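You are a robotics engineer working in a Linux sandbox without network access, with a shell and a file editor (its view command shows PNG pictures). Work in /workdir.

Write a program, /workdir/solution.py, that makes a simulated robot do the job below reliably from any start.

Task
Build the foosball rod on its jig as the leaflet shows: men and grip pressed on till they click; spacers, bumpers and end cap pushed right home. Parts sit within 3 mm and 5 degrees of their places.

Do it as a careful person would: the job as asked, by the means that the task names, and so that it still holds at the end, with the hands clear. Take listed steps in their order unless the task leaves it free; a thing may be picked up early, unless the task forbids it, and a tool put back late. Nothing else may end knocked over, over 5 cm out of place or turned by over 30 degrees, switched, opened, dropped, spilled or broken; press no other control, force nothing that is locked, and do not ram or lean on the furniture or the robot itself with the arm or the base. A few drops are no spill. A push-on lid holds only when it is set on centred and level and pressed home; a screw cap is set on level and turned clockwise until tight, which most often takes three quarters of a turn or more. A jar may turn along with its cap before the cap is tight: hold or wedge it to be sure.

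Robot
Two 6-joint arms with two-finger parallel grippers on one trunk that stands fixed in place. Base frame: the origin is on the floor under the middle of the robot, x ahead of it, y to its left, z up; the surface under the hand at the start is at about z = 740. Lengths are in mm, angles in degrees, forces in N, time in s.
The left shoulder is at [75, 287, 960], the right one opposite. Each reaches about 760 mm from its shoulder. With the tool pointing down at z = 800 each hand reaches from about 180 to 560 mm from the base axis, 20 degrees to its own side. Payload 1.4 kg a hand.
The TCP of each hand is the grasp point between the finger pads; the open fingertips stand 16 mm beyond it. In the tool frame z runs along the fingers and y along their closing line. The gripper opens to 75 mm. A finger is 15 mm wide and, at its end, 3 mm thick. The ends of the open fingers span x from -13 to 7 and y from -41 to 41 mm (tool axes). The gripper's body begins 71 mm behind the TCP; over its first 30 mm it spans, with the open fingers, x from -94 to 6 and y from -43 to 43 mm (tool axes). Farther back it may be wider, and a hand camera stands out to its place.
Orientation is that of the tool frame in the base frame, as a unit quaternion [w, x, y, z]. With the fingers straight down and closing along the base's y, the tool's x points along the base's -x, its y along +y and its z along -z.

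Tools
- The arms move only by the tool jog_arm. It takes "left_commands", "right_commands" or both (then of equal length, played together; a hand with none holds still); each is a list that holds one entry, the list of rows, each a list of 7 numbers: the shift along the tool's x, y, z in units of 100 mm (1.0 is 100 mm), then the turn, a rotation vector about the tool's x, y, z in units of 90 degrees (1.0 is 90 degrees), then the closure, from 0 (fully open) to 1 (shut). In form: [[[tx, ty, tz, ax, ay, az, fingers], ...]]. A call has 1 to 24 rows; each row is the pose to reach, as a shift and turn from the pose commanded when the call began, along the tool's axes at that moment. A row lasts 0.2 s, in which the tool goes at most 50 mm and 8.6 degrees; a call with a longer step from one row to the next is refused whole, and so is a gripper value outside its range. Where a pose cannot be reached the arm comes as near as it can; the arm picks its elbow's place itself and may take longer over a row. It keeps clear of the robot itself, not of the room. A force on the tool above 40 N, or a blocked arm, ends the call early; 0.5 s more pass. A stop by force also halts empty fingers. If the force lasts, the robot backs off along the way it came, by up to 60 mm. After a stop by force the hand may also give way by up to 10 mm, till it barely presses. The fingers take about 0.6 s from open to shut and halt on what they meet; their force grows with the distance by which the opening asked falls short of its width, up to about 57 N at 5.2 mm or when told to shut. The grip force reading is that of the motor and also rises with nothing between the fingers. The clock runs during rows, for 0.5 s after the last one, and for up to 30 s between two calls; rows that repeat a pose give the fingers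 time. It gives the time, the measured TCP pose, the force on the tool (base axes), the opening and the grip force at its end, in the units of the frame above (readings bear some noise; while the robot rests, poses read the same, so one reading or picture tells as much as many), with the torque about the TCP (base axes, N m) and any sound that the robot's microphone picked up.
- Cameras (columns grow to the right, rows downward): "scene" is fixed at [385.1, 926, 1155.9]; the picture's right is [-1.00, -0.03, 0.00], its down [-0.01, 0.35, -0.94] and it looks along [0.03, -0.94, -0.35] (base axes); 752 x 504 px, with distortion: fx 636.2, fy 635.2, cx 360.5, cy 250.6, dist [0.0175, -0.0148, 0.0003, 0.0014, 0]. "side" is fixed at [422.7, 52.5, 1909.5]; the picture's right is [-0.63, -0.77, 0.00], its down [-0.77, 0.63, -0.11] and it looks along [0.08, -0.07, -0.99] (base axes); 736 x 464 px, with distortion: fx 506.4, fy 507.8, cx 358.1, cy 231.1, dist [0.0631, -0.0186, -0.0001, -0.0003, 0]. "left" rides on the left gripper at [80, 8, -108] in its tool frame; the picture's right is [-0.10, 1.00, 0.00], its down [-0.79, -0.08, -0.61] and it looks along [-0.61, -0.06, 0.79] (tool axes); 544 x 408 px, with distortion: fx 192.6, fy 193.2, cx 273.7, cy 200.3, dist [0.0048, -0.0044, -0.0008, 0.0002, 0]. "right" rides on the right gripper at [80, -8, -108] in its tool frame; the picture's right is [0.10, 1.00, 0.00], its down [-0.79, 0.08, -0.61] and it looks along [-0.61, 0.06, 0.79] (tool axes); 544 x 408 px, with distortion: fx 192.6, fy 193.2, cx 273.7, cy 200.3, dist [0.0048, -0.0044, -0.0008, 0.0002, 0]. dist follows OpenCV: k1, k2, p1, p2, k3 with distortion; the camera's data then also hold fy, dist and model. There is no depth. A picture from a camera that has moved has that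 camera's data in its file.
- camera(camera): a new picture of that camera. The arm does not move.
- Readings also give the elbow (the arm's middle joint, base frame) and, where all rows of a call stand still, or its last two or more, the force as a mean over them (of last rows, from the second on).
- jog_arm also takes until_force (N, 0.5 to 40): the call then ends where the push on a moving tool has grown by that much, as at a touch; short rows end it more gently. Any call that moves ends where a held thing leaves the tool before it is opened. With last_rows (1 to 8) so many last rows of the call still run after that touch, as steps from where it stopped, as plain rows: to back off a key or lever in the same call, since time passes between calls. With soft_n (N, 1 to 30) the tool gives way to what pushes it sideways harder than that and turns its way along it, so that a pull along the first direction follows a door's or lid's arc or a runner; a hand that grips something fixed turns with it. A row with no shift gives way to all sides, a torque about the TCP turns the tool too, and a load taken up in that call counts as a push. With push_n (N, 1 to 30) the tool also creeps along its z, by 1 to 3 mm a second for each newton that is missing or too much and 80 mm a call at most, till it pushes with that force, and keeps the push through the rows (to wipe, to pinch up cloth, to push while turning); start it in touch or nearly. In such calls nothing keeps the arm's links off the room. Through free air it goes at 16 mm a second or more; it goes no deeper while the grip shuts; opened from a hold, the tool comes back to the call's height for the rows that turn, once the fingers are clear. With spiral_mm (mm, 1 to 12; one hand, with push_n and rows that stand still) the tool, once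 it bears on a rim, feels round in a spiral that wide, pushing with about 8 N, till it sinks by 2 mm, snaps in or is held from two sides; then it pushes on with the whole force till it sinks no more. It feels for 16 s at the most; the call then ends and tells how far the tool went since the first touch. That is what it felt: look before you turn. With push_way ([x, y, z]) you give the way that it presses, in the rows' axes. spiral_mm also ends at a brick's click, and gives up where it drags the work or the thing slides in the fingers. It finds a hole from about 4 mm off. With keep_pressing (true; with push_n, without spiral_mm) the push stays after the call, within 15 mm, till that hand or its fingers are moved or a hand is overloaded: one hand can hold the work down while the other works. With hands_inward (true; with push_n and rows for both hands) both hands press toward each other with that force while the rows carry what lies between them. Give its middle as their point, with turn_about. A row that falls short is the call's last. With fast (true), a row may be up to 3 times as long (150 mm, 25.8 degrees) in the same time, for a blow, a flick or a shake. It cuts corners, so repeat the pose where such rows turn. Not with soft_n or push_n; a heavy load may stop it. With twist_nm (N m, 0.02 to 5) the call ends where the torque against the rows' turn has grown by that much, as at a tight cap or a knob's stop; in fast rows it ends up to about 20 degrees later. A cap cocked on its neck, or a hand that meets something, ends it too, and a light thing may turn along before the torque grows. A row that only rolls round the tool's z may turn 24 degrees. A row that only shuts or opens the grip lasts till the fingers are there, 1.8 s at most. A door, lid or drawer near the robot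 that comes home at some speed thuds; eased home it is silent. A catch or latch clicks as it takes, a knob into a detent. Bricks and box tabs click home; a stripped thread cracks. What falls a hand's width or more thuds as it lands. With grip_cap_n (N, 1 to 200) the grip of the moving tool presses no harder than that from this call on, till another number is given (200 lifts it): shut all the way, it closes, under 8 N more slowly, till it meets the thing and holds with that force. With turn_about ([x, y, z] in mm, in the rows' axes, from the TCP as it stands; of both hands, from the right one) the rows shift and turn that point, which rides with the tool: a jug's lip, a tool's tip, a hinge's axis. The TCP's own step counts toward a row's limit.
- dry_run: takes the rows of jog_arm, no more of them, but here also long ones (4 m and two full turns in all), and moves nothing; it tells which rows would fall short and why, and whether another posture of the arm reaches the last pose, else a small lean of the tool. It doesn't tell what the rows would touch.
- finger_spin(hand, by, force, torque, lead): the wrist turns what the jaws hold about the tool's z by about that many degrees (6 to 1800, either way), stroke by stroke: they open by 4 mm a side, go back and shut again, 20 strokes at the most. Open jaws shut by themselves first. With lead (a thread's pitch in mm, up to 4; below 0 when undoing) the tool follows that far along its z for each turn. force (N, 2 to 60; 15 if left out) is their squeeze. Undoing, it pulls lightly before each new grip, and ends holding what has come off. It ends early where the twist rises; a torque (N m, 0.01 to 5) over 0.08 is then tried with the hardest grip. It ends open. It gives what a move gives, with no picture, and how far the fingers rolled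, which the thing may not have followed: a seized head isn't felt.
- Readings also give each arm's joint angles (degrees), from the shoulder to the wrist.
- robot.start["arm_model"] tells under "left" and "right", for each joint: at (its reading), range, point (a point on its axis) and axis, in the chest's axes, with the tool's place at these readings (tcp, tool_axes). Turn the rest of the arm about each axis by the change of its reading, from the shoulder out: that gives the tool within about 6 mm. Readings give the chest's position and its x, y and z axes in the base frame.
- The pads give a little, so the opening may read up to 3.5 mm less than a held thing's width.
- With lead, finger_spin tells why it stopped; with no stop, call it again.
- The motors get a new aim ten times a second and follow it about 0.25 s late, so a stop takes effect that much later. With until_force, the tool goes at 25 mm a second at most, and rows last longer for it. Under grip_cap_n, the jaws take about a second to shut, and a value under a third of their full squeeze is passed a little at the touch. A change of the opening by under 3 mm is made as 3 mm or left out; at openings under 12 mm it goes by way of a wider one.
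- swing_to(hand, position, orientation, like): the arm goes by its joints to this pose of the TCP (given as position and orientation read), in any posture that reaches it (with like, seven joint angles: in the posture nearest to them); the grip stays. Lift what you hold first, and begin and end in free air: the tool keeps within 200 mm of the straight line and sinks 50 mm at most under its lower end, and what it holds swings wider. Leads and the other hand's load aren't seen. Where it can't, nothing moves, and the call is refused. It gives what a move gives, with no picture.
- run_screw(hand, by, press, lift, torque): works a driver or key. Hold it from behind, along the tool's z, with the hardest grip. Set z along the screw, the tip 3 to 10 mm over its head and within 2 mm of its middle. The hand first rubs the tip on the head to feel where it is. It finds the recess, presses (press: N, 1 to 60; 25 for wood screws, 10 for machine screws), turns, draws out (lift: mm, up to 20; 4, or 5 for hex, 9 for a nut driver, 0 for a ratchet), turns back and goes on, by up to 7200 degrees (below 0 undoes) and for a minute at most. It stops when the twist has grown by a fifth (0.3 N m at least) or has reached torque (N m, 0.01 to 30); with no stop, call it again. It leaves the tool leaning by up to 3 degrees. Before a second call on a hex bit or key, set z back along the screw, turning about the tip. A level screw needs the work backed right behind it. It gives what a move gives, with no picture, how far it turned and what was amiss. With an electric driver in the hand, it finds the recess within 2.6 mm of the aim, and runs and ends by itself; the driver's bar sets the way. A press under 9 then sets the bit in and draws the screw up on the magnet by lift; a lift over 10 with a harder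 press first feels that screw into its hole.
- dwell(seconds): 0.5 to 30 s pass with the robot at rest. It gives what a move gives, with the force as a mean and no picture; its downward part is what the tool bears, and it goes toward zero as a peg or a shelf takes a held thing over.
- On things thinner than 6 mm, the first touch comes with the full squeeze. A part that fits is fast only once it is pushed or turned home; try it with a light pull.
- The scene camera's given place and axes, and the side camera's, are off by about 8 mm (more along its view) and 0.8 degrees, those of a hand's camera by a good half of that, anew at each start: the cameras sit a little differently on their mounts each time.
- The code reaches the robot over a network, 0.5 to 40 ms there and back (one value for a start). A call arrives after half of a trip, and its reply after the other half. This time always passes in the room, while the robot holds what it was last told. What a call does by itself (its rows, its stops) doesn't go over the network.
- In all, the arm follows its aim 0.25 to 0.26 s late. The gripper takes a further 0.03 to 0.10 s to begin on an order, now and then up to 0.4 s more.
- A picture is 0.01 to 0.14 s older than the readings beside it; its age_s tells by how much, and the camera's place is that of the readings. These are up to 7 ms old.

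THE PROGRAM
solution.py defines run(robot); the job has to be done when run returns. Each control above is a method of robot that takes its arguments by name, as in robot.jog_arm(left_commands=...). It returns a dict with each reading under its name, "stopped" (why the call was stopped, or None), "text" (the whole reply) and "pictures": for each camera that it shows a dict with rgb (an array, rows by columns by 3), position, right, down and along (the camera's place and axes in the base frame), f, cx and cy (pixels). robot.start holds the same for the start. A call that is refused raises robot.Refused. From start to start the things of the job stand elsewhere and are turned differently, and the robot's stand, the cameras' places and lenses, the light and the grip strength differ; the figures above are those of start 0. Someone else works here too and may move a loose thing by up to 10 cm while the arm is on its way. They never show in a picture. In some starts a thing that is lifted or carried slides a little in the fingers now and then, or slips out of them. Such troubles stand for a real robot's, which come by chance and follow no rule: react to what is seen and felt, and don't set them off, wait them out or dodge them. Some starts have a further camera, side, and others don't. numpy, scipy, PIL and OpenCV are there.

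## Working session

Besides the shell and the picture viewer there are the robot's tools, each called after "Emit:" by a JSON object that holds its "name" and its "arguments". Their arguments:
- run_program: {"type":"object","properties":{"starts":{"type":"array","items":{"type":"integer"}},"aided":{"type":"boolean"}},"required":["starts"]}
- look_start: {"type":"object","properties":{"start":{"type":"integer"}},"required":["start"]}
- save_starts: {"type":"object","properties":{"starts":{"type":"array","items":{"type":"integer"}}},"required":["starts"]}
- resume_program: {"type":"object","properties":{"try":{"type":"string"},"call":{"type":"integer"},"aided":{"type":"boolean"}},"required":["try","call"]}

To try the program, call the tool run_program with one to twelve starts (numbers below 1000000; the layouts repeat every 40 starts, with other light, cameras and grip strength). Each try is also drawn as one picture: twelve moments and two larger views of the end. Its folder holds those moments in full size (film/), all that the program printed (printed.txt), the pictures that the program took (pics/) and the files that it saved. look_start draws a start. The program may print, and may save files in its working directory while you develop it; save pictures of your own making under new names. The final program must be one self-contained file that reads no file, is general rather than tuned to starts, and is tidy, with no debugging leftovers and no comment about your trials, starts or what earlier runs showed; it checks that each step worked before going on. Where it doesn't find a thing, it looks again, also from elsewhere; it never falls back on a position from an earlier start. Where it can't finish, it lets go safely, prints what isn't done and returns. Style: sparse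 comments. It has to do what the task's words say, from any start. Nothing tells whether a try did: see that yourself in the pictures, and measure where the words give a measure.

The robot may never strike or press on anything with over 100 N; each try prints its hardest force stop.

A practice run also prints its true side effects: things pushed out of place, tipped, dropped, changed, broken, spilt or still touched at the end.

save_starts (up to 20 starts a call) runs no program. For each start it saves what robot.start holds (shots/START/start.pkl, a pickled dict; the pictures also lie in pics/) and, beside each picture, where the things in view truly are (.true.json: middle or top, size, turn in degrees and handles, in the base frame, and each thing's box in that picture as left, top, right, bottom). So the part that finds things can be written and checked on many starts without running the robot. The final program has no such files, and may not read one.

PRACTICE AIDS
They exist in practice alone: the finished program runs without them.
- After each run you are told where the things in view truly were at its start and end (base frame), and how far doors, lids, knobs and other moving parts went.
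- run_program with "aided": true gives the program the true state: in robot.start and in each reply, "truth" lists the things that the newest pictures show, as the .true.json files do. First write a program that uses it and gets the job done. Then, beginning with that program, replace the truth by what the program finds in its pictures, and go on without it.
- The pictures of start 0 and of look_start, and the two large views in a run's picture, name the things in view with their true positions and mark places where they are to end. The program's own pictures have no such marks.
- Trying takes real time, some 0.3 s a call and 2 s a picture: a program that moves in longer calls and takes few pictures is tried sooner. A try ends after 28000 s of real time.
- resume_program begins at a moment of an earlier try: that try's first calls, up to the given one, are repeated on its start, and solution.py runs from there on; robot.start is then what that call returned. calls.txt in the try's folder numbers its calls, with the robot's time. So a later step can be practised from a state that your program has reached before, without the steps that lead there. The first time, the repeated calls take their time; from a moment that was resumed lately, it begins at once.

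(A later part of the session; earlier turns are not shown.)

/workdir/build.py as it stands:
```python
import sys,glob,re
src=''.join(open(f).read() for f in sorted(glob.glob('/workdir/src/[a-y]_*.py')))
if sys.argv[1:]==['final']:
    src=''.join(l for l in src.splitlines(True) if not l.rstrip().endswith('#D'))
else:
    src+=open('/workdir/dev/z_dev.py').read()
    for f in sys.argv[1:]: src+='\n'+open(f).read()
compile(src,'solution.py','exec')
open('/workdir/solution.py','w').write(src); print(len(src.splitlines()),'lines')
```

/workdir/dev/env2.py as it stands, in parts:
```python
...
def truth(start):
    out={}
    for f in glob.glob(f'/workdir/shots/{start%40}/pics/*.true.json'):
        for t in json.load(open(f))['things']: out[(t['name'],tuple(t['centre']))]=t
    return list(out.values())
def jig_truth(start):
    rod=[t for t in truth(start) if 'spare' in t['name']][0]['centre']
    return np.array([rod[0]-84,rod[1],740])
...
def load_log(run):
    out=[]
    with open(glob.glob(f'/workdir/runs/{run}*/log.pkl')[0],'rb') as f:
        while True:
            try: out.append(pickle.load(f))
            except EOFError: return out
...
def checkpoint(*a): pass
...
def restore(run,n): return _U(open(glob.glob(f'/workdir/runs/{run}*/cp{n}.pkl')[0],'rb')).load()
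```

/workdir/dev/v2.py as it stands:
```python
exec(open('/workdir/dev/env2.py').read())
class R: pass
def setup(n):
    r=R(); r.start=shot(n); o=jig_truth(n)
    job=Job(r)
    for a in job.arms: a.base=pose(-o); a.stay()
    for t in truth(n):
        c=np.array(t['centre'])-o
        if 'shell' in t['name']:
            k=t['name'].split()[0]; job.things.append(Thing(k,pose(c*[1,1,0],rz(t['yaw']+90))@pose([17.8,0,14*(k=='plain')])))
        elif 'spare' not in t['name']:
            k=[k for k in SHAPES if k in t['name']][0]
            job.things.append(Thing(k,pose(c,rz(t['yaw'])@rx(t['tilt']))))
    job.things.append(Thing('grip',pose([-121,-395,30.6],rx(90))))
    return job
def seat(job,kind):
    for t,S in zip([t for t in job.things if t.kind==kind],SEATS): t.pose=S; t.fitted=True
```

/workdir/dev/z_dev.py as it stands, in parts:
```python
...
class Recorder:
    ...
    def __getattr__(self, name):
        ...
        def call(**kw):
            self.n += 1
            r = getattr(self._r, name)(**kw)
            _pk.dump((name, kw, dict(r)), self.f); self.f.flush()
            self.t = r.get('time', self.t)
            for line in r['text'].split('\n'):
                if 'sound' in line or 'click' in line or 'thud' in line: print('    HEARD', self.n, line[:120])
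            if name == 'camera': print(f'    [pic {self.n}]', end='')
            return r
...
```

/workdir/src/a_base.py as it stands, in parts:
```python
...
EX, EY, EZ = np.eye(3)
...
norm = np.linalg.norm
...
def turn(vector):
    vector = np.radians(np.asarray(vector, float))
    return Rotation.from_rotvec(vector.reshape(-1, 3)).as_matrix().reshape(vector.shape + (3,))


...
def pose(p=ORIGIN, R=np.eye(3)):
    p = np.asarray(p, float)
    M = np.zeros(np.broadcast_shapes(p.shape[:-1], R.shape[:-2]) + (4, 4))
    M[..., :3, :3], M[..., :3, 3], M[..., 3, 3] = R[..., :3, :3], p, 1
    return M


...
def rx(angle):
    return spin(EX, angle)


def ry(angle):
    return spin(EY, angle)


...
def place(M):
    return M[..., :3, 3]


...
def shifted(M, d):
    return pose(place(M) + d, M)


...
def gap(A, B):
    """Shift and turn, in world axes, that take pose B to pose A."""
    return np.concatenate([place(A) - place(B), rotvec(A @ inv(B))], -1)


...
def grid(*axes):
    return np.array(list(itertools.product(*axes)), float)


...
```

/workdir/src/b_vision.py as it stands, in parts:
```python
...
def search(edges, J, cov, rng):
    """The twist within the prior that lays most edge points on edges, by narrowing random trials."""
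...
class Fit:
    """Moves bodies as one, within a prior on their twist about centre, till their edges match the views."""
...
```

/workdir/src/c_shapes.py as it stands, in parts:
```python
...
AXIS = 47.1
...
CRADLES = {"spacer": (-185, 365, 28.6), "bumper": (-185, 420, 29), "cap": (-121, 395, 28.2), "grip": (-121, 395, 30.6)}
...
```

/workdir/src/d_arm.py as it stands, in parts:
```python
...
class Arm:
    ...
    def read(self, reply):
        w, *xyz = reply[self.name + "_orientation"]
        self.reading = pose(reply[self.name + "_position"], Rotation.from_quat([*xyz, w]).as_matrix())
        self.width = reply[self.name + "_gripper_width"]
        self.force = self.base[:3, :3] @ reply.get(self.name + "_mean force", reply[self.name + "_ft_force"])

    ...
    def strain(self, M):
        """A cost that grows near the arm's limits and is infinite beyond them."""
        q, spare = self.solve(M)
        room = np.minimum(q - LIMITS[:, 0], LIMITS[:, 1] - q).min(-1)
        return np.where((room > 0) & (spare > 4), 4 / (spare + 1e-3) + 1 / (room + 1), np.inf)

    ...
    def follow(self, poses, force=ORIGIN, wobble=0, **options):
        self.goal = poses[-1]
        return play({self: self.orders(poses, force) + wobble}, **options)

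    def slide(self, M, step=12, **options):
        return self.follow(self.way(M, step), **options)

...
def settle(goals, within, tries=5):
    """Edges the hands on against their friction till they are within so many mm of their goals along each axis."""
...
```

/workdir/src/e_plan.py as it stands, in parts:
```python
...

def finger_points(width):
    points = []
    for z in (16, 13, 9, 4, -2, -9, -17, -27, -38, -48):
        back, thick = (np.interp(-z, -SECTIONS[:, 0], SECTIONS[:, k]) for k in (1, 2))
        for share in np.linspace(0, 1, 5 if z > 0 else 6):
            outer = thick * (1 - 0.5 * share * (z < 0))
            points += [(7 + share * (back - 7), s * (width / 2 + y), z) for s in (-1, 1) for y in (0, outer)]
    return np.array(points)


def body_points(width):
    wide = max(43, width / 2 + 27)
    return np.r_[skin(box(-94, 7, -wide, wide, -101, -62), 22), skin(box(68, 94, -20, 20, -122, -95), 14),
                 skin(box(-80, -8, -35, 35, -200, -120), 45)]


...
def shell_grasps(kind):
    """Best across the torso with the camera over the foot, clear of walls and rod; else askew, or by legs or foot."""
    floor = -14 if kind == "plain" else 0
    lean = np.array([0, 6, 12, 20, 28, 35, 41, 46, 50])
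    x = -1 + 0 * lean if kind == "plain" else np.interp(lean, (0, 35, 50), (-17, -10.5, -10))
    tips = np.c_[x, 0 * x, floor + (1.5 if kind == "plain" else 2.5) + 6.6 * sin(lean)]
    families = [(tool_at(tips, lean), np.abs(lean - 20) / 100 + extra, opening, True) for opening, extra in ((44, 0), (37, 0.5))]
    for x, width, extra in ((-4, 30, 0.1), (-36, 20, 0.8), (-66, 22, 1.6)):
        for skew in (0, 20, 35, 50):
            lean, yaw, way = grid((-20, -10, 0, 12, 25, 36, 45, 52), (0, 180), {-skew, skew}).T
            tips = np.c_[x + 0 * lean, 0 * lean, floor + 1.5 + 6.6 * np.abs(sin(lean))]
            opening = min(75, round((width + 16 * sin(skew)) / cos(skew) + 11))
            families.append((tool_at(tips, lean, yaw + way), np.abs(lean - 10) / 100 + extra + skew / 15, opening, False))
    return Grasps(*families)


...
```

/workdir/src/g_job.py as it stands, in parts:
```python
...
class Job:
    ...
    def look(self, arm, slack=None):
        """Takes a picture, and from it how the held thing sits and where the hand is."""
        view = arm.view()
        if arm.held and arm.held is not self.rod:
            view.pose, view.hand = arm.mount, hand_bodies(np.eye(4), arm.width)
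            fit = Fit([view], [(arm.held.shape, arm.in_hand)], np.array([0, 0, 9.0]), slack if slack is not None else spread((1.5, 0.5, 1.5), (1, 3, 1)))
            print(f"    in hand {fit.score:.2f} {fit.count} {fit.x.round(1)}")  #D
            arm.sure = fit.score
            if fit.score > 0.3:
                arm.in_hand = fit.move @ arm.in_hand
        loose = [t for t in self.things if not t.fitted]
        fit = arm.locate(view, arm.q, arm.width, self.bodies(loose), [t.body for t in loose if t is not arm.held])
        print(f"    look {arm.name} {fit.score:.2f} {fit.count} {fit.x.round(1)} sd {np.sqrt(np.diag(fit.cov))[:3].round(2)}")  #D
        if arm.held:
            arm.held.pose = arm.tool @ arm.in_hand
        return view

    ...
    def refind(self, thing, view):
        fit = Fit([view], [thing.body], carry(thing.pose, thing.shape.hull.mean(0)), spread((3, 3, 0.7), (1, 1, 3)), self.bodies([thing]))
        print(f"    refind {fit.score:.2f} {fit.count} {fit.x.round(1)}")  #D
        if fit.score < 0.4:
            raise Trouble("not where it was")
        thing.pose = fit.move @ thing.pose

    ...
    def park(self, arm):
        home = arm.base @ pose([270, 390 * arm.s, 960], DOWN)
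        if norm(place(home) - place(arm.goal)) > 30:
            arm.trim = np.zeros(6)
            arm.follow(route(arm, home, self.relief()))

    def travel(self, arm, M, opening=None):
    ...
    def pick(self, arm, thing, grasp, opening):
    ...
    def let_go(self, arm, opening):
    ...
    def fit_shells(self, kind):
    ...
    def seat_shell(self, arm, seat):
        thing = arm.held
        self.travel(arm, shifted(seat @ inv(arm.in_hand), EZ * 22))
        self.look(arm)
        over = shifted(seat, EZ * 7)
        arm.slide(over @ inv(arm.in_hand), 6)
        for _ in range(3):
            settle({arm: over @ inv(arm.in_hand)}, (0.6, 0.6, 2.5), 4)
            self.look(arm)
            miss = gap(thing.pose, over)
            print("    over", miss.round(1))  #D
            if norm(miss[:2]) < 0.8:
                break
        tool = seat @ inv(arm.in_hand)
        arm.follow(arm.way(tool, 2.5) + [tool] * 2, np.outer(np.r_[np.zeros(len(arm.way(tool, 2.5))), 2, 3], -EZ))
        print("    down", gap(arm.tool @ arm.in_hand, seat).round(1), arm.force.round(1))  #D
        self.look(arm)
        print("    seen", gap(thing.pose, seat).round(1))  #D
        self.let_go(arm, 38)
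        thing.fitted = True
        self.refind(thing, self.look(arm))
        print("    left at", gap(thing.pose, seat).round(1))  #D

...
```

View /workdir/v/a.png

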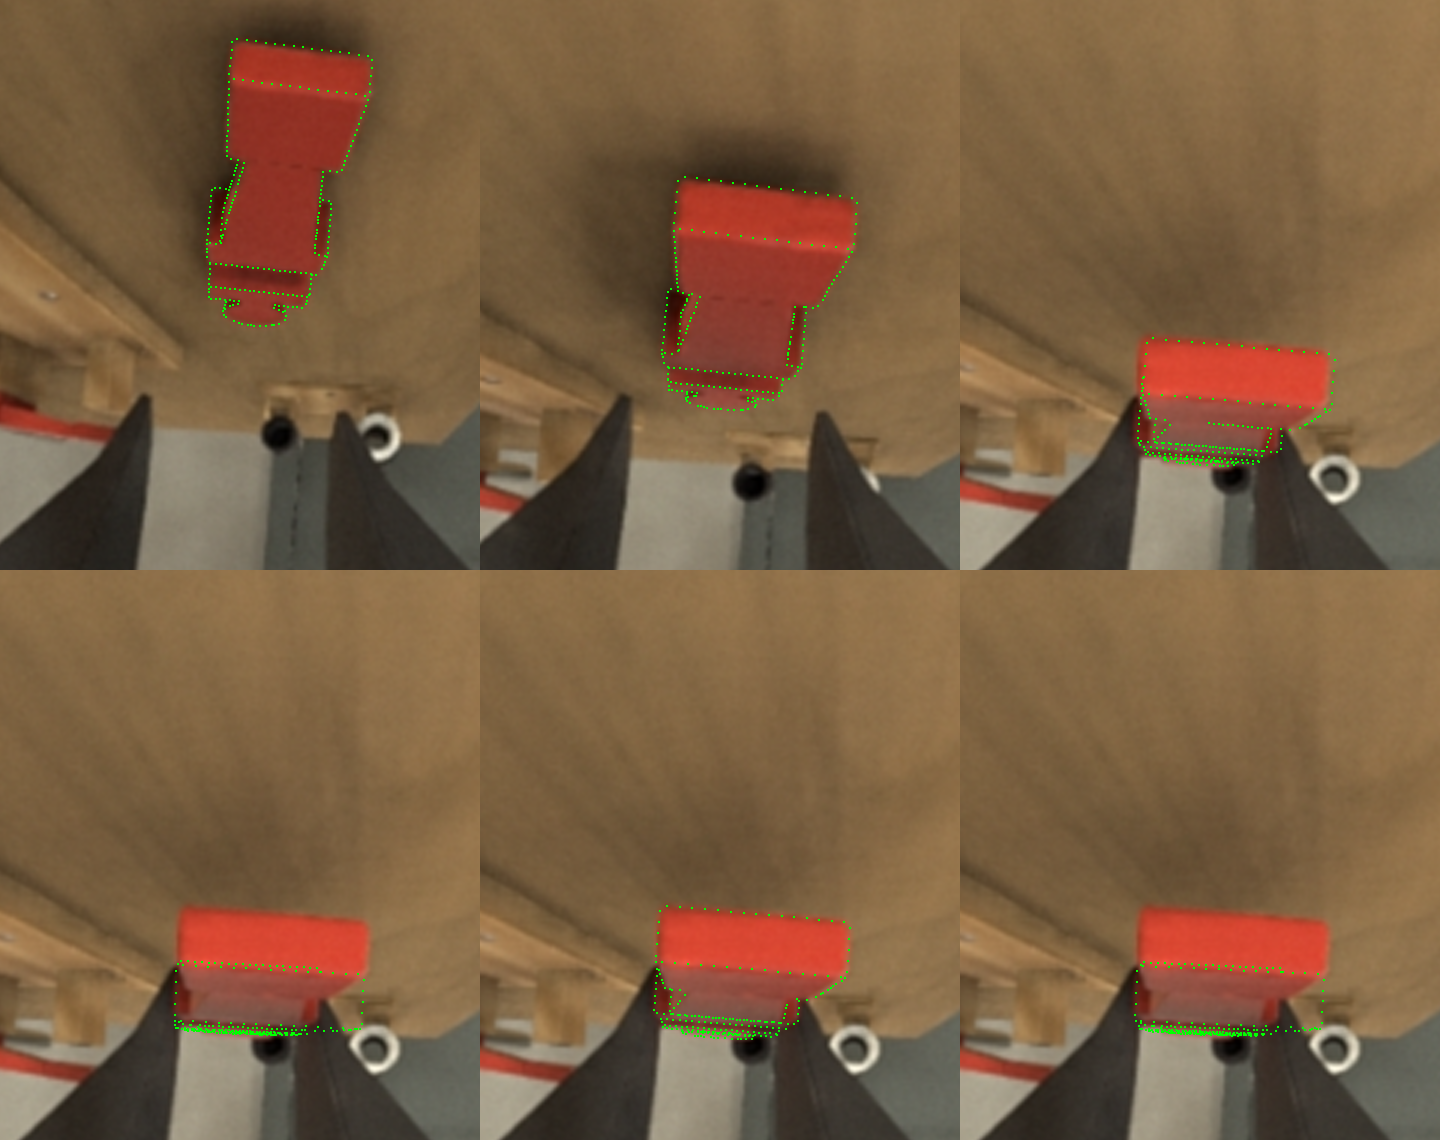

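```bash
cd /workdir; python3 - <<'E'
s=open('src/e_plan.py').read()
old=s[s.index('def finger_points'):s.index('def body_points')]
s=s.replace(old,'''def finger_points(width):
    z, share, s, outer = grid((16, 13, 9, 4, -2, -9, -17, -27, -37, -47, -58), np.linspace(0, 1, 7), (-1, 1), (0, 1)).T
    back, thick = -6.2 - 1.19 * (16 - z), 1.7 + 0.275 * (16 - z)
    return np.c_[7 + share * (back - 7), s * (width / 2 + outer * thick), z]


''')
s=s.replace("np.interp(lean, (0, 35, 50), (-17, -10.5, -10))","np.interp(lean, (0, 35, 50), (-18, -11.5, -10.5))")
open('src/e_plan.py','w').write(s)
s=open('src/b_vision.py').read()
s+='''

def best_fit(views, bodies, centre, cov, others=(), most=500):
    """The better of a fit close to where the bodies are thought to be and one after a search."""
    return max((Fit(views, bodies, centre, cov * share, others, most=most) for share in (0.25, 1)), key=lambda fit: fit.score)
'''
open('src/b_vision.py','w').write(s)
s=open('src/g_job.py').read()
s=s.replace("fit = Fit([view], [(arm.held.shape","fit = best_fit([view], [(arm.held.shape").replace("fit = Fit([view], [thing.body], carry","fit = best_fit([view], [thing.body], carry")
s=s.replace('''        over = shifted(seat, EZ * 7)''','''        over = shifted(seat, EZ * (7 if thing.kind == "plain" else 9))''')
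s=s.replace('''        self.let_go(arm, 38)
''','''        if thing.kind == "striped":
            for f in (6, 10, 14, 18, 22, 26, 30):
                reply = arm.follow([tool] * 2, -EZ * f)
                print("    press", f, gap(arm.tool @ arm.in_hand, seat).round(1), arm.force.round(1))  #D
                if "click" in reply["text"]:
                    print(reply["text"], reply.keys())  #D
                    break
            arm.follow([tool] * 2)
            self.look(arm)
            print("    seen", gap(thing.pose, seat).round(1))  #D
        self.let_go(arm, 38)
''')
open('src/g_job.py','w').write(s)
E
cat > dev/x1.py <<'E'
def experiment(robot):
    job=restore('/workdir/runs/009_start24/cp184.pkl'); robot.n=184
    job.rod.pose=pose([0,0.5,AXIS])
    job.fit_shells('striped')
    checkpoint(job)
E
python3 build.py dev/x1.py
```

```text
1390 lines
```

Emit:
{"name": "resume_program", "arguments": {"try": "009_start24", "call": 184}}

```text
start 24: the program ran to its end; ended at 462 s after 198 calls; force stops 0; side effects: none; picture: runs/010_start24/film.png
truly, at the start (base frame, mm): plain man shell middle [349.0, 551.0, 747.0], turned 161.0 degrees; plain man shell middle [386.0, 286.0, 747.0], turned -107.0 degrees; plain man shell middle [390.0, 174.0, 747.0], turned -94.0 degrees; plain man shell middle [393.0, 120.0, 747.0], turned -90.0 degrees; plain man shell middle [395.0, 65.0, 747.0], turned -97.0 degrees; spare foosball rod middle [629.0, 20.0, 770.0], turned 0.0 degrees; spacer ring middle [360.0, 385.0, 769.0], turned 180.0 degrees; rod bumper middle [360.0, 448.0, 769.0], turned 142.0 degrees; rod end cap middle [424.0, 415.0, 768.0], turned 90.0 degrees; spacer ring middle [360.0, -345.0, 769.0], turned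 0.0 degrees; rod bumper middle [360.0, -400.0, 769.0], turned 24.0 degrees; striped man shell middle [391.0, 3.0, 747.0], turned -86.0 degrees; striped man shell middle [380.0, -55.0, 747.0], turned -90.0 degrees; striped man shell middle [382.0, -174.0, 747.0], turned 82.0 degrees; striped man shell middle [382.0, -262.0, 747.0], turned 96.0 degrees; striped man shell middle [555.0, -379.0, 747.0], turned 43.0 degrees
truly, at the end (base frame, mm): plain man shell middle [530.0, -100.0, 783.0], turned -88.0 degrees; plain man shell middle [521.0, 259.0, 785.0], turned -89.0 degrees; plain man shell middle [524.0, 139.0, 784.0], turned -89.0 degrees; plain man shell middle [527.0, 20.0, 781.0], turned -90.0 degrees; plain man shell middle [532.0, -221.0, 783.0], turned -89.0 degrees; spare foosball rod middle [545.0, 20.0, 790.0], turned -175.0 degrees; spacer ring middle [360.0, 385.0, 769.0], turned 180.0 degrees; rod bumper middle [360.0, 448.0, 769.0], turned 142.0 degrees; rod end cap middle [424.0, 415.0, 768.0], turned 90.0 degrees; spacer ring middle [360.0, -345.0, 769.0], turned 0.0 degrees; rod bumper middle [360.0, -400.0, 769.0], turned 24.0 degrees; striped man shell middle [522.0, 259.0, 799.0], turned -88.0 degrees; striped man shell middle [532.0, -221.0, 797.0], turned -89.0 degrees; striped man shell middle [525.0, 139.0, 799.0], turned -88.0 degrees; striped man shell middle [529.0, -100.0, 797.0], turned -89.0 degrees; striped man shell middle [594.0, -362.0, 747.0], turned -157.0 degrees
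.1 ]
    seen [ 0.7  0.5  0.5  0.3 -1.1 -0.2]
    press 6 [-0.4  1.2 -0.4  0.2 -1.  -0.2] [ 0.1 -0.   7. ]
    press 10 [-1.1  1.  -1.3  0.3 -0.7 -0. ] [ 0.7 -0.4  8.6]
    press 14 [-2.4  2.5 -2.   0.4 -0.6 -0. ] [-0.8  0.4 13.9]
    press 18 [-3.5  0.9 -3.8  0.1 -0.2 -0.1] [-0.2  0.1 16.6]
    press 22 [-5.2  0.5 -4.8  0.1 -0.2  0. ] [-1.3 -0.7 21.6]
    press 26 [-7.3 -0.1 -6.8 -0.   0.3  0.1] [-2.  -1.1 22.8]
    press 30 [ -9.4  -1.1 -12.4  -0.3   1.    0.1] [-1.8  0.2 26.8]
    [pic 366]    in hand 0.49 241 [-0.6 -0.   0.3  0.   1.6  0.1]
    look right 0.46 900 [-0.   0.2  0.  -0.1 -0.1  0. ] sd [0.09 0.14 0.1 ]
    seen [ 1.3  0.1 -0.9  0.7  0.1 -0.4]
    [pic 370]    look right 0.51 900 [-0.2  1.1 -0.1 -0.   0.   0.1] sd [0.15 0.17 0.14]
    refind 0.63 214 [-0.8 -0.2  0.2 -0.2 -0.5 -0.2]
    left at [ 0.5 -0.1 -0.8  0.5 -0.5 -0.6]
== checkpoint 370 t=444.2 cpu=21
striped at [  -3. -386.] 133 right grasp 52 -> None
    travel [ 1.6 -0.6  3.3 -0.  -0.2 -0.1]
    [pic 372]    look right 0.48 667 [ 0.1 -0.7 -0.1 -0.2 -0.1 -0.1] sd [0.16 0.15 0.14]
    refind 0.60 215 [-0.1 -0.2 -0.2 -0.1  0.1  0.2]
    [pic 374]    look right 0.43 555 [ 1.8 -1.8 -1.2  0.  -0.1 -0. ] sd [0.09 0.08 0.14]
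    refind 0.58 277 [-0.9 -1.5 -0.3 -0.8  0.2 -0.5]
    settle 2 [[2.9, 1.7, 3.9, -0.1, -0.9, 0.1]]
    settle 1 [[-0.5, 1.0, -0.3, 0.0, -0.1, 0.1]]
    gripped 29.6 49.8 [ 3.  -1.4  1.1  0.3 -1.2 -2.3]
    [pic 381]    in hand 0.50 220 [-2.5  4.   0.1  4.2  1.1 17.1]
    look right 0.21 509 [-1.2  0.3  1.   0.  -0.  -0.1] sd [0.18 0.1  0.17]
    stage at [-150.  -60.    0.] -45.00000000000001 0.7955129993878831
    HEARD 382 heard: thud
  STOP stopped in row 19 (right hand): the held thing left the tool; the commanded pose is now the measured one
Traceback (most recent call last):
  File "solution.py", line 1381, in run
    (globals().get('experiment') or _run)(REC)
    ~~~~~~~~~~~~~~~~~~~~~~~~~~~~~~~~~~~~~^^^^^
  File "solution.py", line 1389, in experiment
    job.fit_shells('striped')
    ~~~~~~~~~~~~~~^^^^^^^^^^^
  File "solution.py", line 1215, in fit_shells
    self.put_down(arm, spots[cost.argmin()])
    ~~~~~~~~~~~~~^^^^^^^^^^^^^^^^^^^^^^^^^^^
  File "solution.py", line 1155, in put_down
    self.travel(arm, shifted(spot @ inv(arm.in_hand), EZ * 20))
    ~~~~~~~~~~~^^^^^^^^^^^^^^^^^^^^^^^^^^^^^^^^^^^^^^^^^^^^^^^^
  File "solution.py", line 1117, in travel
    raise Trouble("stopped on the way")
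<run_path>.Trouble: stopped on the way

== end 382 t=462.4 cpu=22
```

```bash
cd /workdir; grep -v "look \|in hand\|refind\|travel" runs/010_start24/printed.txt | cut -c1-150 | head -120
```

```text
== checkpoint 184 t=0 cpu=1
striped at [-137.  -15.] 4 left grasp 3 -> 4
    settle 1 [[-1.2, -0.2, 0.4, 0.1, 0.1, -0.1]]
    settle 2 [[0.3, -0.3, 1.7, -0.0, -0.0, 0.1]]
    gripped 29.3 50.0 [-1.1  0.9 -1.4  0.1  0.4  0.1]
    settle 4 [[0.5, -0.1, 1.3, 0.0, -0.1, 0.1]]
    over [-0.7 -1.  -1.8 -0.1  0.2 -0. ]
    settle 4 [[0.4, 0.3, 0.0, 0.2, -0.2, 0.0]]
    over [-0.4  0.8 -0.  -0.3  0.   0. ]
    settle 1 [[-0.3, -0.1, -0.6, 0.2, 0.1, -0.1]]
    over [ 0.5  0.7  0.8 -0.4 -0.2  0.2]
    down [ 0.5 -0.4  0.6 -0.1 -0.2  0.2] [-0.1  0.4  2.2]
    seen [ 0.8  0.2  0.7 -0.1 -0.2  0.2]
    press 6 [ 0.6  0.3  0.2 -0.  -0.1  0. ] [-0.1  0.7  4.8]
    press 10 [ 0.3  0.1 -0.6 -0.1 -0.1  0.1] [0.5 0.6 9.6]
    press 14 [-0.  -0.5 -1.4 -0.1  0.   0.1] [-1.1  0.1 12.7]
    press 18 [-0.8  0.6 -3.4 -0.1  0.5  0.3] [-1.3  1.5 16.4]
    press 22 [-1.8  0.2 -4.  -0.   0.5  0.1] [-0.3  0.2 19.9]
    press 26 [-4.7  0.5 -6.6 -0.   1.   0.2] [-0.7  0.6 23.3]
    press 30 [-6.1  1.2 -9.2 -0.   1.5  0.2] [-1.   0.6 27.2]
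    seen [ 1.  -0.1 -0.3 -0.2  0.3  0.1]
    left at [-0.9  0.3  0.5 -0.3  0.   0.4]
== checkpoint 226 t=273.3 cpu=5
striped at [-148.  -75.] -0 right grasp 3 -> 0
    settle 1 [[-0.2, -0.6, 1.2, -0.1, 0.0, -0.1]]
    settle 0 [[-0.5, -0.2, -0.5, -0.4, 0.2, -0.1]]
    gripped 29.3 49.8 [ 0.6 -0.3  0.2  0.2 -0.4 -0.1]
    settle 1 [[0.4, 0.2, 0.2, 0.1, 0.2, -0.0]]
    over [-1.1  1.3 -0.3 -0.3  0.2  0.5]
    settle 4 [[0.0, -0.5, 0.5, 0.0, -0.2, -0.1]]
    over [ 0.9 -0.7  0.1  0.1 -0.1  0.1]
    settle 3 [[0.4, -0.2, -0.7, 0.3, -0.1, 0.1]]
    over [-0.7 -0.1  0.7 -0.2 -0.3 -0.1]
    down [-0.3 -0.1  0.4 -0.3 -0.1 -0.3] [ 1.1 -0.6  2.3]
    seen [-0.1  0.2  0.8 -0.3 -0.3 -0.1]
    press 6 [-0.9 -0.1 -0.3 -0.2  0.2 -0.2] [-1.3 -0.5  4.7]
    press 10 [-1.2  0.5 -0.7 -0.1  0.  -0.1] [-0.2  0.3 10.6]
    press 14 [-1.5  0.1 -1.4 -0.1  0.2 -0.2] [-1.5 -0.4 11.9]
    press 18 [-2.3  1.3 -1.8 -0.   0.3 -0.2] [-0.6 -0.9 15.4]
    press 22 [-2.8  0.9 -3.1 -0.1  0.6 -0.2] [-2.4  0.  19.3]
    press 26 [-5.3  0.2 -5.1 -0.   1.  -0.2] [-1.9  0.3 24.9]
    press 30 [ -8.1  -0.1 -10.2  -0.2   1.7  -0.2] [-1.3 -0.2 26.6]
    seen [ 0.7  0.1 -0.6 -0.3 -0.1 -0.3]
    left at [-0.2 -0.3 -0.4 -0.6 -0.3 -0.6]
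== checkpoint 265 t=313.4 cpu=9
striped at [-181. -192.] 172 right grasp 25 -> None
    settle 1 [[-0.3, 0.5, 0.4, -0.1, 0.1, 0.2]]
    settle 0 [[-0.6, -0.7, 0.4, -0.1, 0.1, 0.2]]
    gripped 29.3 50.2 [ 0.7  0.7 -0.8  0.1 -0.2 -0.2]
    stage at [-150.  -80.    0.] -45.00000000000001 0.6503022154630813
== checkpoint 282 t=336.8 cpu=12
striped at [-147.  -80.] -45 left grasp 3 -> 3
    settle 0 [[0.4, -0.0, -0.9, 0.1, 0.1, 0.1]]
    settle 1 [[0.9, -0.1, -0.8, 0.2, 0.1, 0.1]]
    gripped 29.3 49.7 [-0.5  0.1  0.8 -0.1 -0.2 -0.1]
    settle 2 [[-0.2, -0.4, -0.1, -0.2, 0.3, 0.0]]
    over [ 0.6  1.1  0.3 -0.1 -0.4 -0.1]
    settle 2 [[0.5, 0.0, -0.2, -0.1, -0.1, 0.1]]
    over [-0.1  0.6 -0.  -0.   0.1 -0.1]
    down [ 0.6 -0.5 -0.   0.2  0.   0.2] [-2.2  0.5  3.3]
    seen [ 0.1 -0.3  1.2 -0.  -0.7  0.2]
    press 6 [ 0.3 -0.1  0.8  0.1 -0.7  0.2] [-0.1  0.4  7.9]
    press 10 [ 0.1 -0.6 -0.2  0.2 -0.6  0.4] [-0.9  1.3 11.2]
    press 14 [-1.1 -0.3 -1.8  0.3 -0.6  0.3] [ 0.1 -0.4 13.2]
    press 18 [-2.1 -1.1 -3.   0.2 -0.6  0.3] [-2.5  1.7 17.5]
    press 22 [-2.9 -0.8 -3.8  0.3 -0.1  0.3] [-1.2  0.  21.2]
    press 26 [-4.8  0.8 -6.3  0.4  0.1  0.3] [-1.7  0.1 25.5]
    press 30 [ -7.6   1.  -11.3   0.7   0.9   0.2] [-1.2  0.3 27.4]
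    seen [-0.1 -0.2  0.1  0.3  0.8  0.5]
    left at [-1.3 -0.   0.8  0.1  0.6  0.7]
== checkpoint 317 t=377.6 cpu=15
striped at [-180. -284.] -174 right grasp 25 -> None
    settle 1 [[0.7, -0.7, 1.1, -0.2, -0.2, 0.2]]
    settle 2 [[1.1, 0.5, 0.9, -0.0, -0.4, -0.3]]
    gripped 29.3 49.8 [-1.4  0.3 -1.2  0.1  0.4  0.3]
    stage at [-150.  -80.    0.] -45.00000000000001 0.7246057130978623
== checkpoint 337 t=405.2 cpu=18
striped at [-147.  -79.] -46 right grasp 4 -> 1
    settle 2 [[-0.6, 0.2, 0.6, -0.2, 0.1, -0.1]]
    settle 2 [[-0.1, -0.1, 0.5, 0.1, -0.1, 0.1]]
    gripped 29.3 50.0 [ 0.3 -0.2 -1.4  0.   0.  -0.1]
    settle 1 [[0.2, 0.2, -0.7, 0.1, 0.1, 0.0]]
    over [ 0.4  0.5  0.7  0.  -0.2  0.2]
    down [ 0.6  0.2  0.1  0.2 -0.3 -0.1] [2.1 1.1 3.7]
    seen [ 0.7  0.5  0.5  0.3 -1.1 -0.2]
    press 6 [-0.4  1.2 -0.4  0.2 -1.  -0.2] [ 0.1 -0.   7. ]
    press 10 [-1.1  1.  -1.3  0.3 -0.7 -0. ] [ 0.7 -0.4  8.6]
    press 14 [-2.4  2.5 -2.   0.4 -0.6 -0. ] [-0.8  0.4 13.9]
    press 18 [-3.5  0.9 -3.8  0.1 -0.2 -0.1] [-0.2  0.1 16.6]
    press 22 [-5.2  0.5 -4.8  0.1 -0.2  0. ] [-1.3 -0.7 21.6]
    press 26 [-7.3 -0.1 -6.8 -0.   0.3  0.1] [-2.  -1.1 22.8]
    press 30 [ -9.4  -1.1 -12.4  -0.3   1.    0.1] [-1.8  0.2 26.8]
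    seen [ 1.3  0.1 -0.9  0.7  0.1 -0.4]
    left at [ 0.5 -0.1 -0.8  0.5 -0.5 -0.6]
== checkpoint 370 t=444.2 cpu=21
striped at [  -3. -386.] 133 right grasp 52 -> None
    settle 2 [[2.9, 1.7, 3.9, -0.1, -0.9, 0.1]]
    settle 1 [[-0.5, 1.0, -0.3, 0.0, -0.1, 0.1]]
    gripped 29.6 49.8 [ 3.  -1.4  1.1  0.3 -1.2 -2.3]
    stage at [-150.  -60.    0.] -45.00000000000001 0.7955129993878831
    HEARD 382 heard: thud
  STOP stopped in row 19 (right hand): the held thing left the tool; the commanded pose is now the measured one
Traceback (most recent call last):
  File "solution.py", line 1381, in run
    (globals().get('experiment') or _run)(REC)
    ~~~~~~~~~~~~~~~~~~~~~~~~~~~~~~~~~~~~~^^^^^
  File "solution.py", line 1389, in experiment
    job.fit_shells('striped')
    ~~~~~~~~~~~~~~^^^^^^^^^^^
  File "solution.py", line 1215, in fit_shells
    self.put_down(arm, spots[cost.argmin()])
    ~~~~~~~~~~~~~^^^^^^^^^^^^^^^^^^^^^^^^^^^
  File "solution.py", line 1155, in put_down
    raise Trouble("stopped on the way")
<run_path>.Trouble: stopped on the way

== end 382 t=462.4 cpu=22
```

View /workdir/runs/010_start24/film.png

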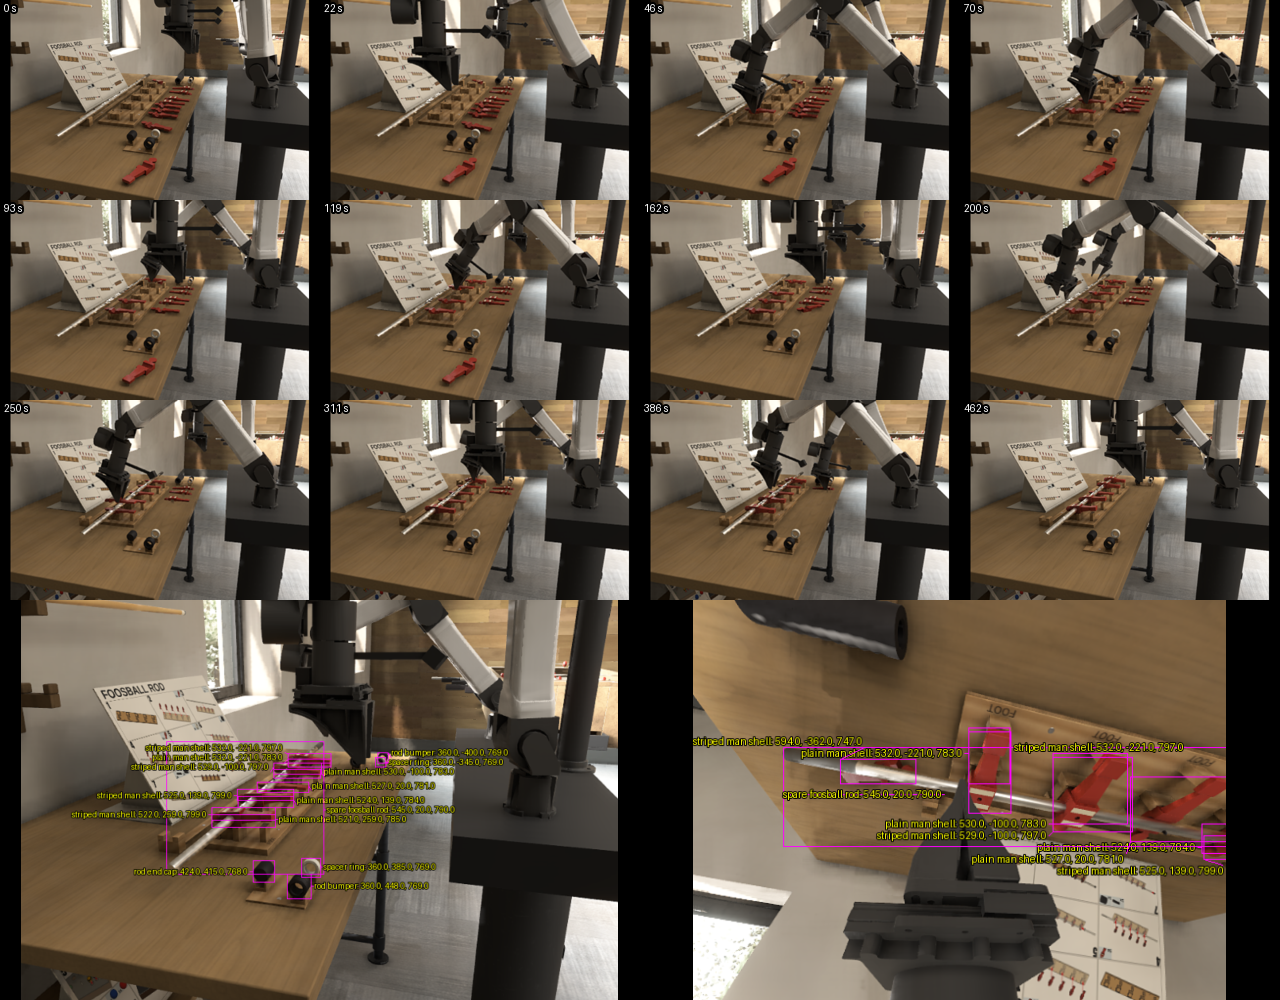

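```bash
cd /workdir; cat > dev/v6.py <<'E'
exec(open('/workdir/dev/v2.py').read())
for run_ in ('009_start24','010_start24'):
  log=load_log(run_)
  for n,(name,kw,r) in enumerate(log):
    ex=[l for l in r['text'].split('\n') if not l.startswith(('left','right','chest','time')) and l and 'icture' not in l]
    if ex and n: print(run_,n,ex)
print(log[30][2].keys())
E
python3 dev/v6.py | cut -c1-250 | head -30
```

```text
009_start24 3 ['taken']
009_start24 5 ['taken']
009_start24 7 ['taken']
009_start24 9 ['taken']
009_start24 11 ['taken']
009_start24 13 ['taken']
009_start24 15 ['taken']
009_start24 17 ['taken']
009_start24 21 ['taken']
009_start24 23 ['taken']
009_start24 28 ['taken']
009_start24 30 ['taken']
009_start24 34 ['taken']
009_start24 36 ['taken']
009_start24 38 ['taken']
009_start24 46 ['taken']
009_start24 48 ['taken']
009_start24 50 ['taken']
009_start24 52 ['taken']
009_start24 56 ['taken']
009_start24 59 ['taken']
009_start24 61 ['taken']
009_start24 67 ['taken']
009_start24 69 ['taken']
009_start24 74 ['taken']
009_start24 76 ['taken']
009_start24 80 ['taken']
009_start24 82 ['taken']
009_start24 84 ['taken']
009_start24 90 ['taken']
```

```bash
cd /workdir; python3 dev/v6.py | grep -v taken | cut -c1-400 | head -30; grep -i -c "click" runs/010_start24/calls.txt; sed -n 215,228p runs/010_start24/calls.txt | cut -c1-200
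```

```text
010_start24 33 ['heard: snap']
010_start24 73 ['heard: snap']
010_start24 123 ['heard: snap']
010_start24 177 ['heard: snap']
010_start24 198 ['heard: thud', 'stopped in row 19 (right hand): the held thing left the tool; the commanded pose is now the measured one']
dict_keys(['stopped', 'text', 'time', 'left_position', 'left_orientation', 'left_ft_force', 'left_torque', 'left_gripper_width', 'left_gripper_force', 'left_joint angles', 'left_elbow', 'right_position', 'right_orientation', 'right_ft_force', 'right_torque', 'right_gripper_width', 'right_gripper_force', 'right_joint angles', 'right_elbow', "left joints allow a turn about the tool's z of", 'chest p
0
215 263.4 s jog_arm
216 264.3 s jog_arm
217 265.2 s jog_arm
218 266.2 s jog_arm
219 267.1 s jog_arm
220 268.1 s jog_arm
221 269.4 s jog_arm
222 269.4 s camera
223 270.5 s jog_arm
224 271.8 s jog_arm
225 273.3 s jog_arm
226 273.4 s camera
227 276.7 s jog_arm
228 280.3 s jog_arm
```

```bash
cd /workdir; cat > dev/v6.py <<'E'
exec(open('/workdir/dev/v2.py').read())
print([t for t in truth(3) if 'bumper' in t['name']])
for n in range(40):
    o=jig_truth(n); out=f'{n:2d} {o[:2].astype(int)}'
    for t in truth(n):
        k=[k for k in CRADLES if k in t['name']]
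        if k:
            c=np.array(t['centre'])-o; h=np.array(CRADLES[k[0]])*[1,np.sign(c[1]),1]
            if norm(c-h)>3: out+=f"  {k[0][0]}({c[0]:.0f},{c[1]:.0f},{c[2]:.0f}) t{t['tilt']} y{t['yaw']:.0f} {t['size']}"
    print(out)
E
python3 dev/v6.py
```

```text
[{'name': 'rod bumper', 'centre': [460.0, 386.0, 769.0], 'size': [28.0, 28.0, 20.0], 'yaw': 137.0, 'tilt': 90, 'foot_top_z': [755.0, 783.0], 'box': [259, 207, 270, 221]}, {'name': 'rod bumper', 'centre': [495.0, -458.0, 758.0], 'size': [28.0, 28.0, 20.0], 'yaw': 180.0, 'tilt': 90, 'foot_top_z': [742.0, 774.0], 'box': [-12, 242, -8, 251]}]
 0 [595 -30]  s(-181,381,18) t90 y172 [27.0, 27.0, 10.0]  s(-150,-382,17) t90 y166 [27.0, 27.0, 10.0]
 1 [545 120]
 2 [595 -80]  s(-152,395,9) t180 y78 [27.0, 27.0, 10.0]  b(-123,435,18) t90 y35 [28.0, 28.0, 20.0]  b(-157,-398,18) t90 y11 [28.0, 28.0, 20.0]
 3 [645 -30]  b(-185,416,29) t90 y137 [28.0, 28.0, 20.0]  b(-150,-428,18) t90 y180 [28.0, 28.0, 20.0]
 4 [495 -80]  s(-157,360,17) t90 y18 [27.0, 27.0, 10.0]  b(-175,378,20) t37 y-78 [28.0, 28.0, 20.0]  b(-188,-415,30) t100 y158 [28.0, 28.0, 20.0]
 5 [595  20]  b(-201,391,13) t15 y-112 [28.0, 28.0, 20.0]
 6 [645 -30]  s(-181,383,18) t90 y176 [27.0, 27.0, 10.0]  b(-136,424,18) t90 y0 [28.0, 28.0, 20.0]  s(-185,-360,29) t90 y1 [27.0, 27.0, 10.0]  b(-187,-428,31) t81 y-51 [28.0, 28.0, 20.0]
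 7 [645 -30]  s(-168,-383,18) t90 y-7 [27.0, 27.0, 10.0]
 8 [545 120]  s(-181,390,9) t180 y101 [27.0, 27.0, 10.0]  b(-145,420,18) t90 y-8 [28.0, 28.0, 20.0]  b(-188,-458,14) t90 y114 [28.0, 28.0, 20.0]
 9 [645 -80]  s(-179,383,18) t90 y-162 [27.0, 27.0, 10.0]
10 [645  70]  b(-156,436,14) t180 y40 [28.0, 28.0, 20.0]
11 [545  20]  s(-172,381,18) t90 y-180 [27.0, 27.0, 10.0]  s(-180,-381,18) t90 y5 [27.0, 27.0, 10.0]
12 [545 -80]  s(-172,-380,18) t90 y13 [27.0, 27.0, 10.0]
13 [595 -30]
14 [545 120]  b(-185,429,29) t90 y179 [28.0, 28.0, 20.0]  s(-183,-386,18) t90 y-5 [27.0, 27.0, 10.0]
15 [595 -30]  s(-152,359,18) t90 y176 [27.0, 27.0, 10.0]  b(-145,424,18) t90 y-23 [28.0, 28.0, 20.0]
16 [595  20]  s(-181,381,18) t90 y-174 [27.0, 27.0, 10.0]  b(-145,423,18) t90 y-18 [28.0, 28.0, 20.0]  s(-167,-382,18) t90 y0 [27.0, 27.0, 10.0]
17 [645 -80]  b(-184,387,21) t39 y-89 [28.0, 28.0, 20.0]
18 [645 -80]  b(-145,399,18) t90 y-1 [28.0, 28.0, 20.0]  b(-182,-388,21) t40 y-91 [28.0, 28.0, 20.0]
19 [645 -30]  c(-160,384,16) t90 y-173 [25.0, 25.0, 26.0]  b(-185,-388,17) t13 y-88 [28.0, 28.0, 20.0]
20 [595  70]  b(-143,426,18) t90 y3 [28.0, 28.0, 20.0]  s(-174,-382,18) t90 y11 [27.0, 27.0, 10.0]
21 [595 -30]  b(-145,396,18) t90 y2 [28.0, 28.0, 20.0]  b(-179,-389,21) t43 y-81 [28.0, 28.0, 20.0]
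22 [595 120]  s(-167,385,18) t90 y177 [27.0, 27.0, 10.0]  b(-154,421,18) t90 y-20 [28.0, 28.0, 20.0]  b(-184,-433,30) t102 y134 [28.0, 28.0, 20.0]
23 [495  20]
24 [545  20]  b(-185,428,29) t91 y142 [28.0, 28.0, 20.0]
25 [495  20]  s(-156,-413,9) t180 y143 [27.0, 27.0, 10.0]
26 [495  70]  s(-163,-386,18) t90 y164 [27.0, 27.0, 10.0]
27 [545  20]  b(-77,438,14) t90 y4 [28.0, 28.0, 20.0]  c(-144,382,16) t90 y177 [25.0, 25.0, 26.0]  b(-184,-388,17) t13 y-75 [28.0, 28.0, 20.0]
28 [495 -80]  b(-160,402,18) t90 y-36 [28.0, 28.0, 20.0]  b(-149,-429,18) t160 y-157 [28.0, 28.0, 20.0]
29 [645 120]  b(-185,400,28) t76 y-83 [28.0, 28.0, 20.0]
30 [545  70]  b(-169,391,18) t90 y-8 [28.0, 28.0, 20.0]  s(-169,-382,18) t90 y16 [27.0, 27.0, 10.0]
31 [545 -80]  b(-185,401,29) t80 y-88 [28.0, 28.0, 20.0]  b(-183,-389,20) t35 y-98 [28.0, 28.0, 20.0]
32 [645 -80]  s(-183,-381,18) t90 y0 [27.0, 27.0, 10.0]
33 [695 -80]  b(-154,402,18) t90 y-3 [28.0, 28.0, 20.0]  s(-185,-370,29) t90 y7 [27.0, 27.0, 10.0]
34 [545 -30]  b(-185,430,29) t90 y121 [28.0, 28.0, 20.0]  b(-151,-402,18) t90 y-166 [28.0, 28.0, 20.0]
35 [595  20]  s(-185,360,29) t90 y-180 [27.0, 27.0, 10.0]  b(-156,397,18) t90 y-15 [28.0, 28.0, 20.0]  s(-177,-383,18) t90 y3 [27.0, 27.0, 10.0]  b(-183,-424,30) t96 y25 [28.0, 28.0, 20.0]
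36 [595 -80]  s(-179,376,17) t47 y-128 [27.0, 27.0, 10.0]  s(-149,-384,18) t90 y-177 [27.0, 27.0, 10.0]
37 [595  20]  b(-124,426,18) t90 y0 [28.0, 28.0, 20.0]  s(-177,-388,18) t90 y-9 [27.0, 27.0, 10.0]
38 [595 -30]  s(-163,383,18) t90 y179 [27.0, 27.0, 10.0]  b(-180,-394,18) t90 y-180 [28.0, 28.0, 20.0]
39 [545  70]  b(-185,388,17) t13 y-89 [28.0, 28.0, 20.0]
```

```bash
cd /workdir; sed -i "s/if 'sound' in line or 'click' in line or 'thud' in line/if 'heard' in line/" dev/z_dev.py
cat > dev/x2.py <<'E'
def tube_grasp(al,side,cx=2,cz=7):
    return rx(90*(1-side))@ry(-90+al)@pose([-cx,0,-cz])
def tube_seat(s,y,lean):
    # z inward, x up
    return pose([0,y*s,AXIS],ry(-lean)@pose(R=np.c_[EZ,np.cross(-s*EY,EZ),-s*EY]))
def experiment(robot):
    job=restore('/workdir/runs/010_start24/cp370.pkl'); robot.n=370
    arm=job.arms[0]; job.park(job.arms[1])
    for kind,side in (('spacer',1),('bumper',-1),('cap',1)):
        thing=[t for t in job.things if t.kind==kind and t.pose[1,3]>0][0]; half=thing.shape.half
        thing.pose=tube_seat(1,0,0); thing.pose[:3,3]=[CRADLES[kind][0],CRADLES[kind][1]+8*(kind=='bumper'),CRADLES[kind][2]]
        G=tube_grasp(0,side)
        job.pick(arm,thing,G,40)
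        leans=np.arange(0,60,5.); c=np.array([arm.strain(tube_seat(1,500,l)@G)+arm.strain(shifted(tube_seat(1,500,l)@G,EZ*40))+l/60 for l in leans]); lean=leans[c.argmin()]; print(kind,'lean',lean,c.min())
        S=lambda g: tube_seat(1,465+half+g,lean)
        def tool(g):
            M=S(g); ih=arm.in_hand
            # keep the roll of the nominal grasp
            R=(M@G)[:3,:3]; a=R@ih[:3,2]; R=turn(np.degrees(np.cross(a,M[:3,2])))@R
            return pose(place(M)-R@place(ih),R)
        job.travel(arm,tool(25)); job.look(arm)
        arm.slide(tool(4),6)
        for _ in range(3):
            settle({arm:tool(4)},(0.5,1.5,0.5),4); job.look(arm)
            miss=place(thing.pose)-place(S(4)); print('    before',miss,thing.pose[:3,2])
            if norm(miss[::2])<0.6: break
        checkpoint(job)
        for g in (0,-4,-8,-14):
            arm.slide(tool(g),2); print('    in',g,gap(arm.tool,tool(g)).round(1),arm.force)
        job.look(arm); print('    seen',place(thing.pose))
        if place(thing.pose)[1]>465+half-3: print('blocked'); return
        arm.trim*=0
        end={'spacer':-210,'bumper':-200,'cap':-24}[kind]
        for g in np.arange(-50,end,-50):
            arm.slide(tool(g),8); print('    on',g,gap(arm.tool,tool(g)).round(1),arm.force)
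        arm.slide(tool(end),4); print('    on',end,gap(arm.tool,tool(end)).round(1),arm.force); job.look(arm); print('    seen',place(thing.pose))
        for f in (3,6,10,15)+(20,25)*(kind=='cap'):
            arm.follow([tool(end)]*2,-EY*f); print('    push',f,gap(arm.tool,tool(end)).round(1),arm.force)
        arm.follow([tool(end)]*2); job.look(arm); print('    seen',place(thing.pose))
        job.let_go(arm,40); thing.fitted=True; job.refind(thing,job.look(arm)); print('    left',place(thing.pose))
        checkpoint(job)
E
python3 build.py dev/x2.py
```

```text
1426 lines
```

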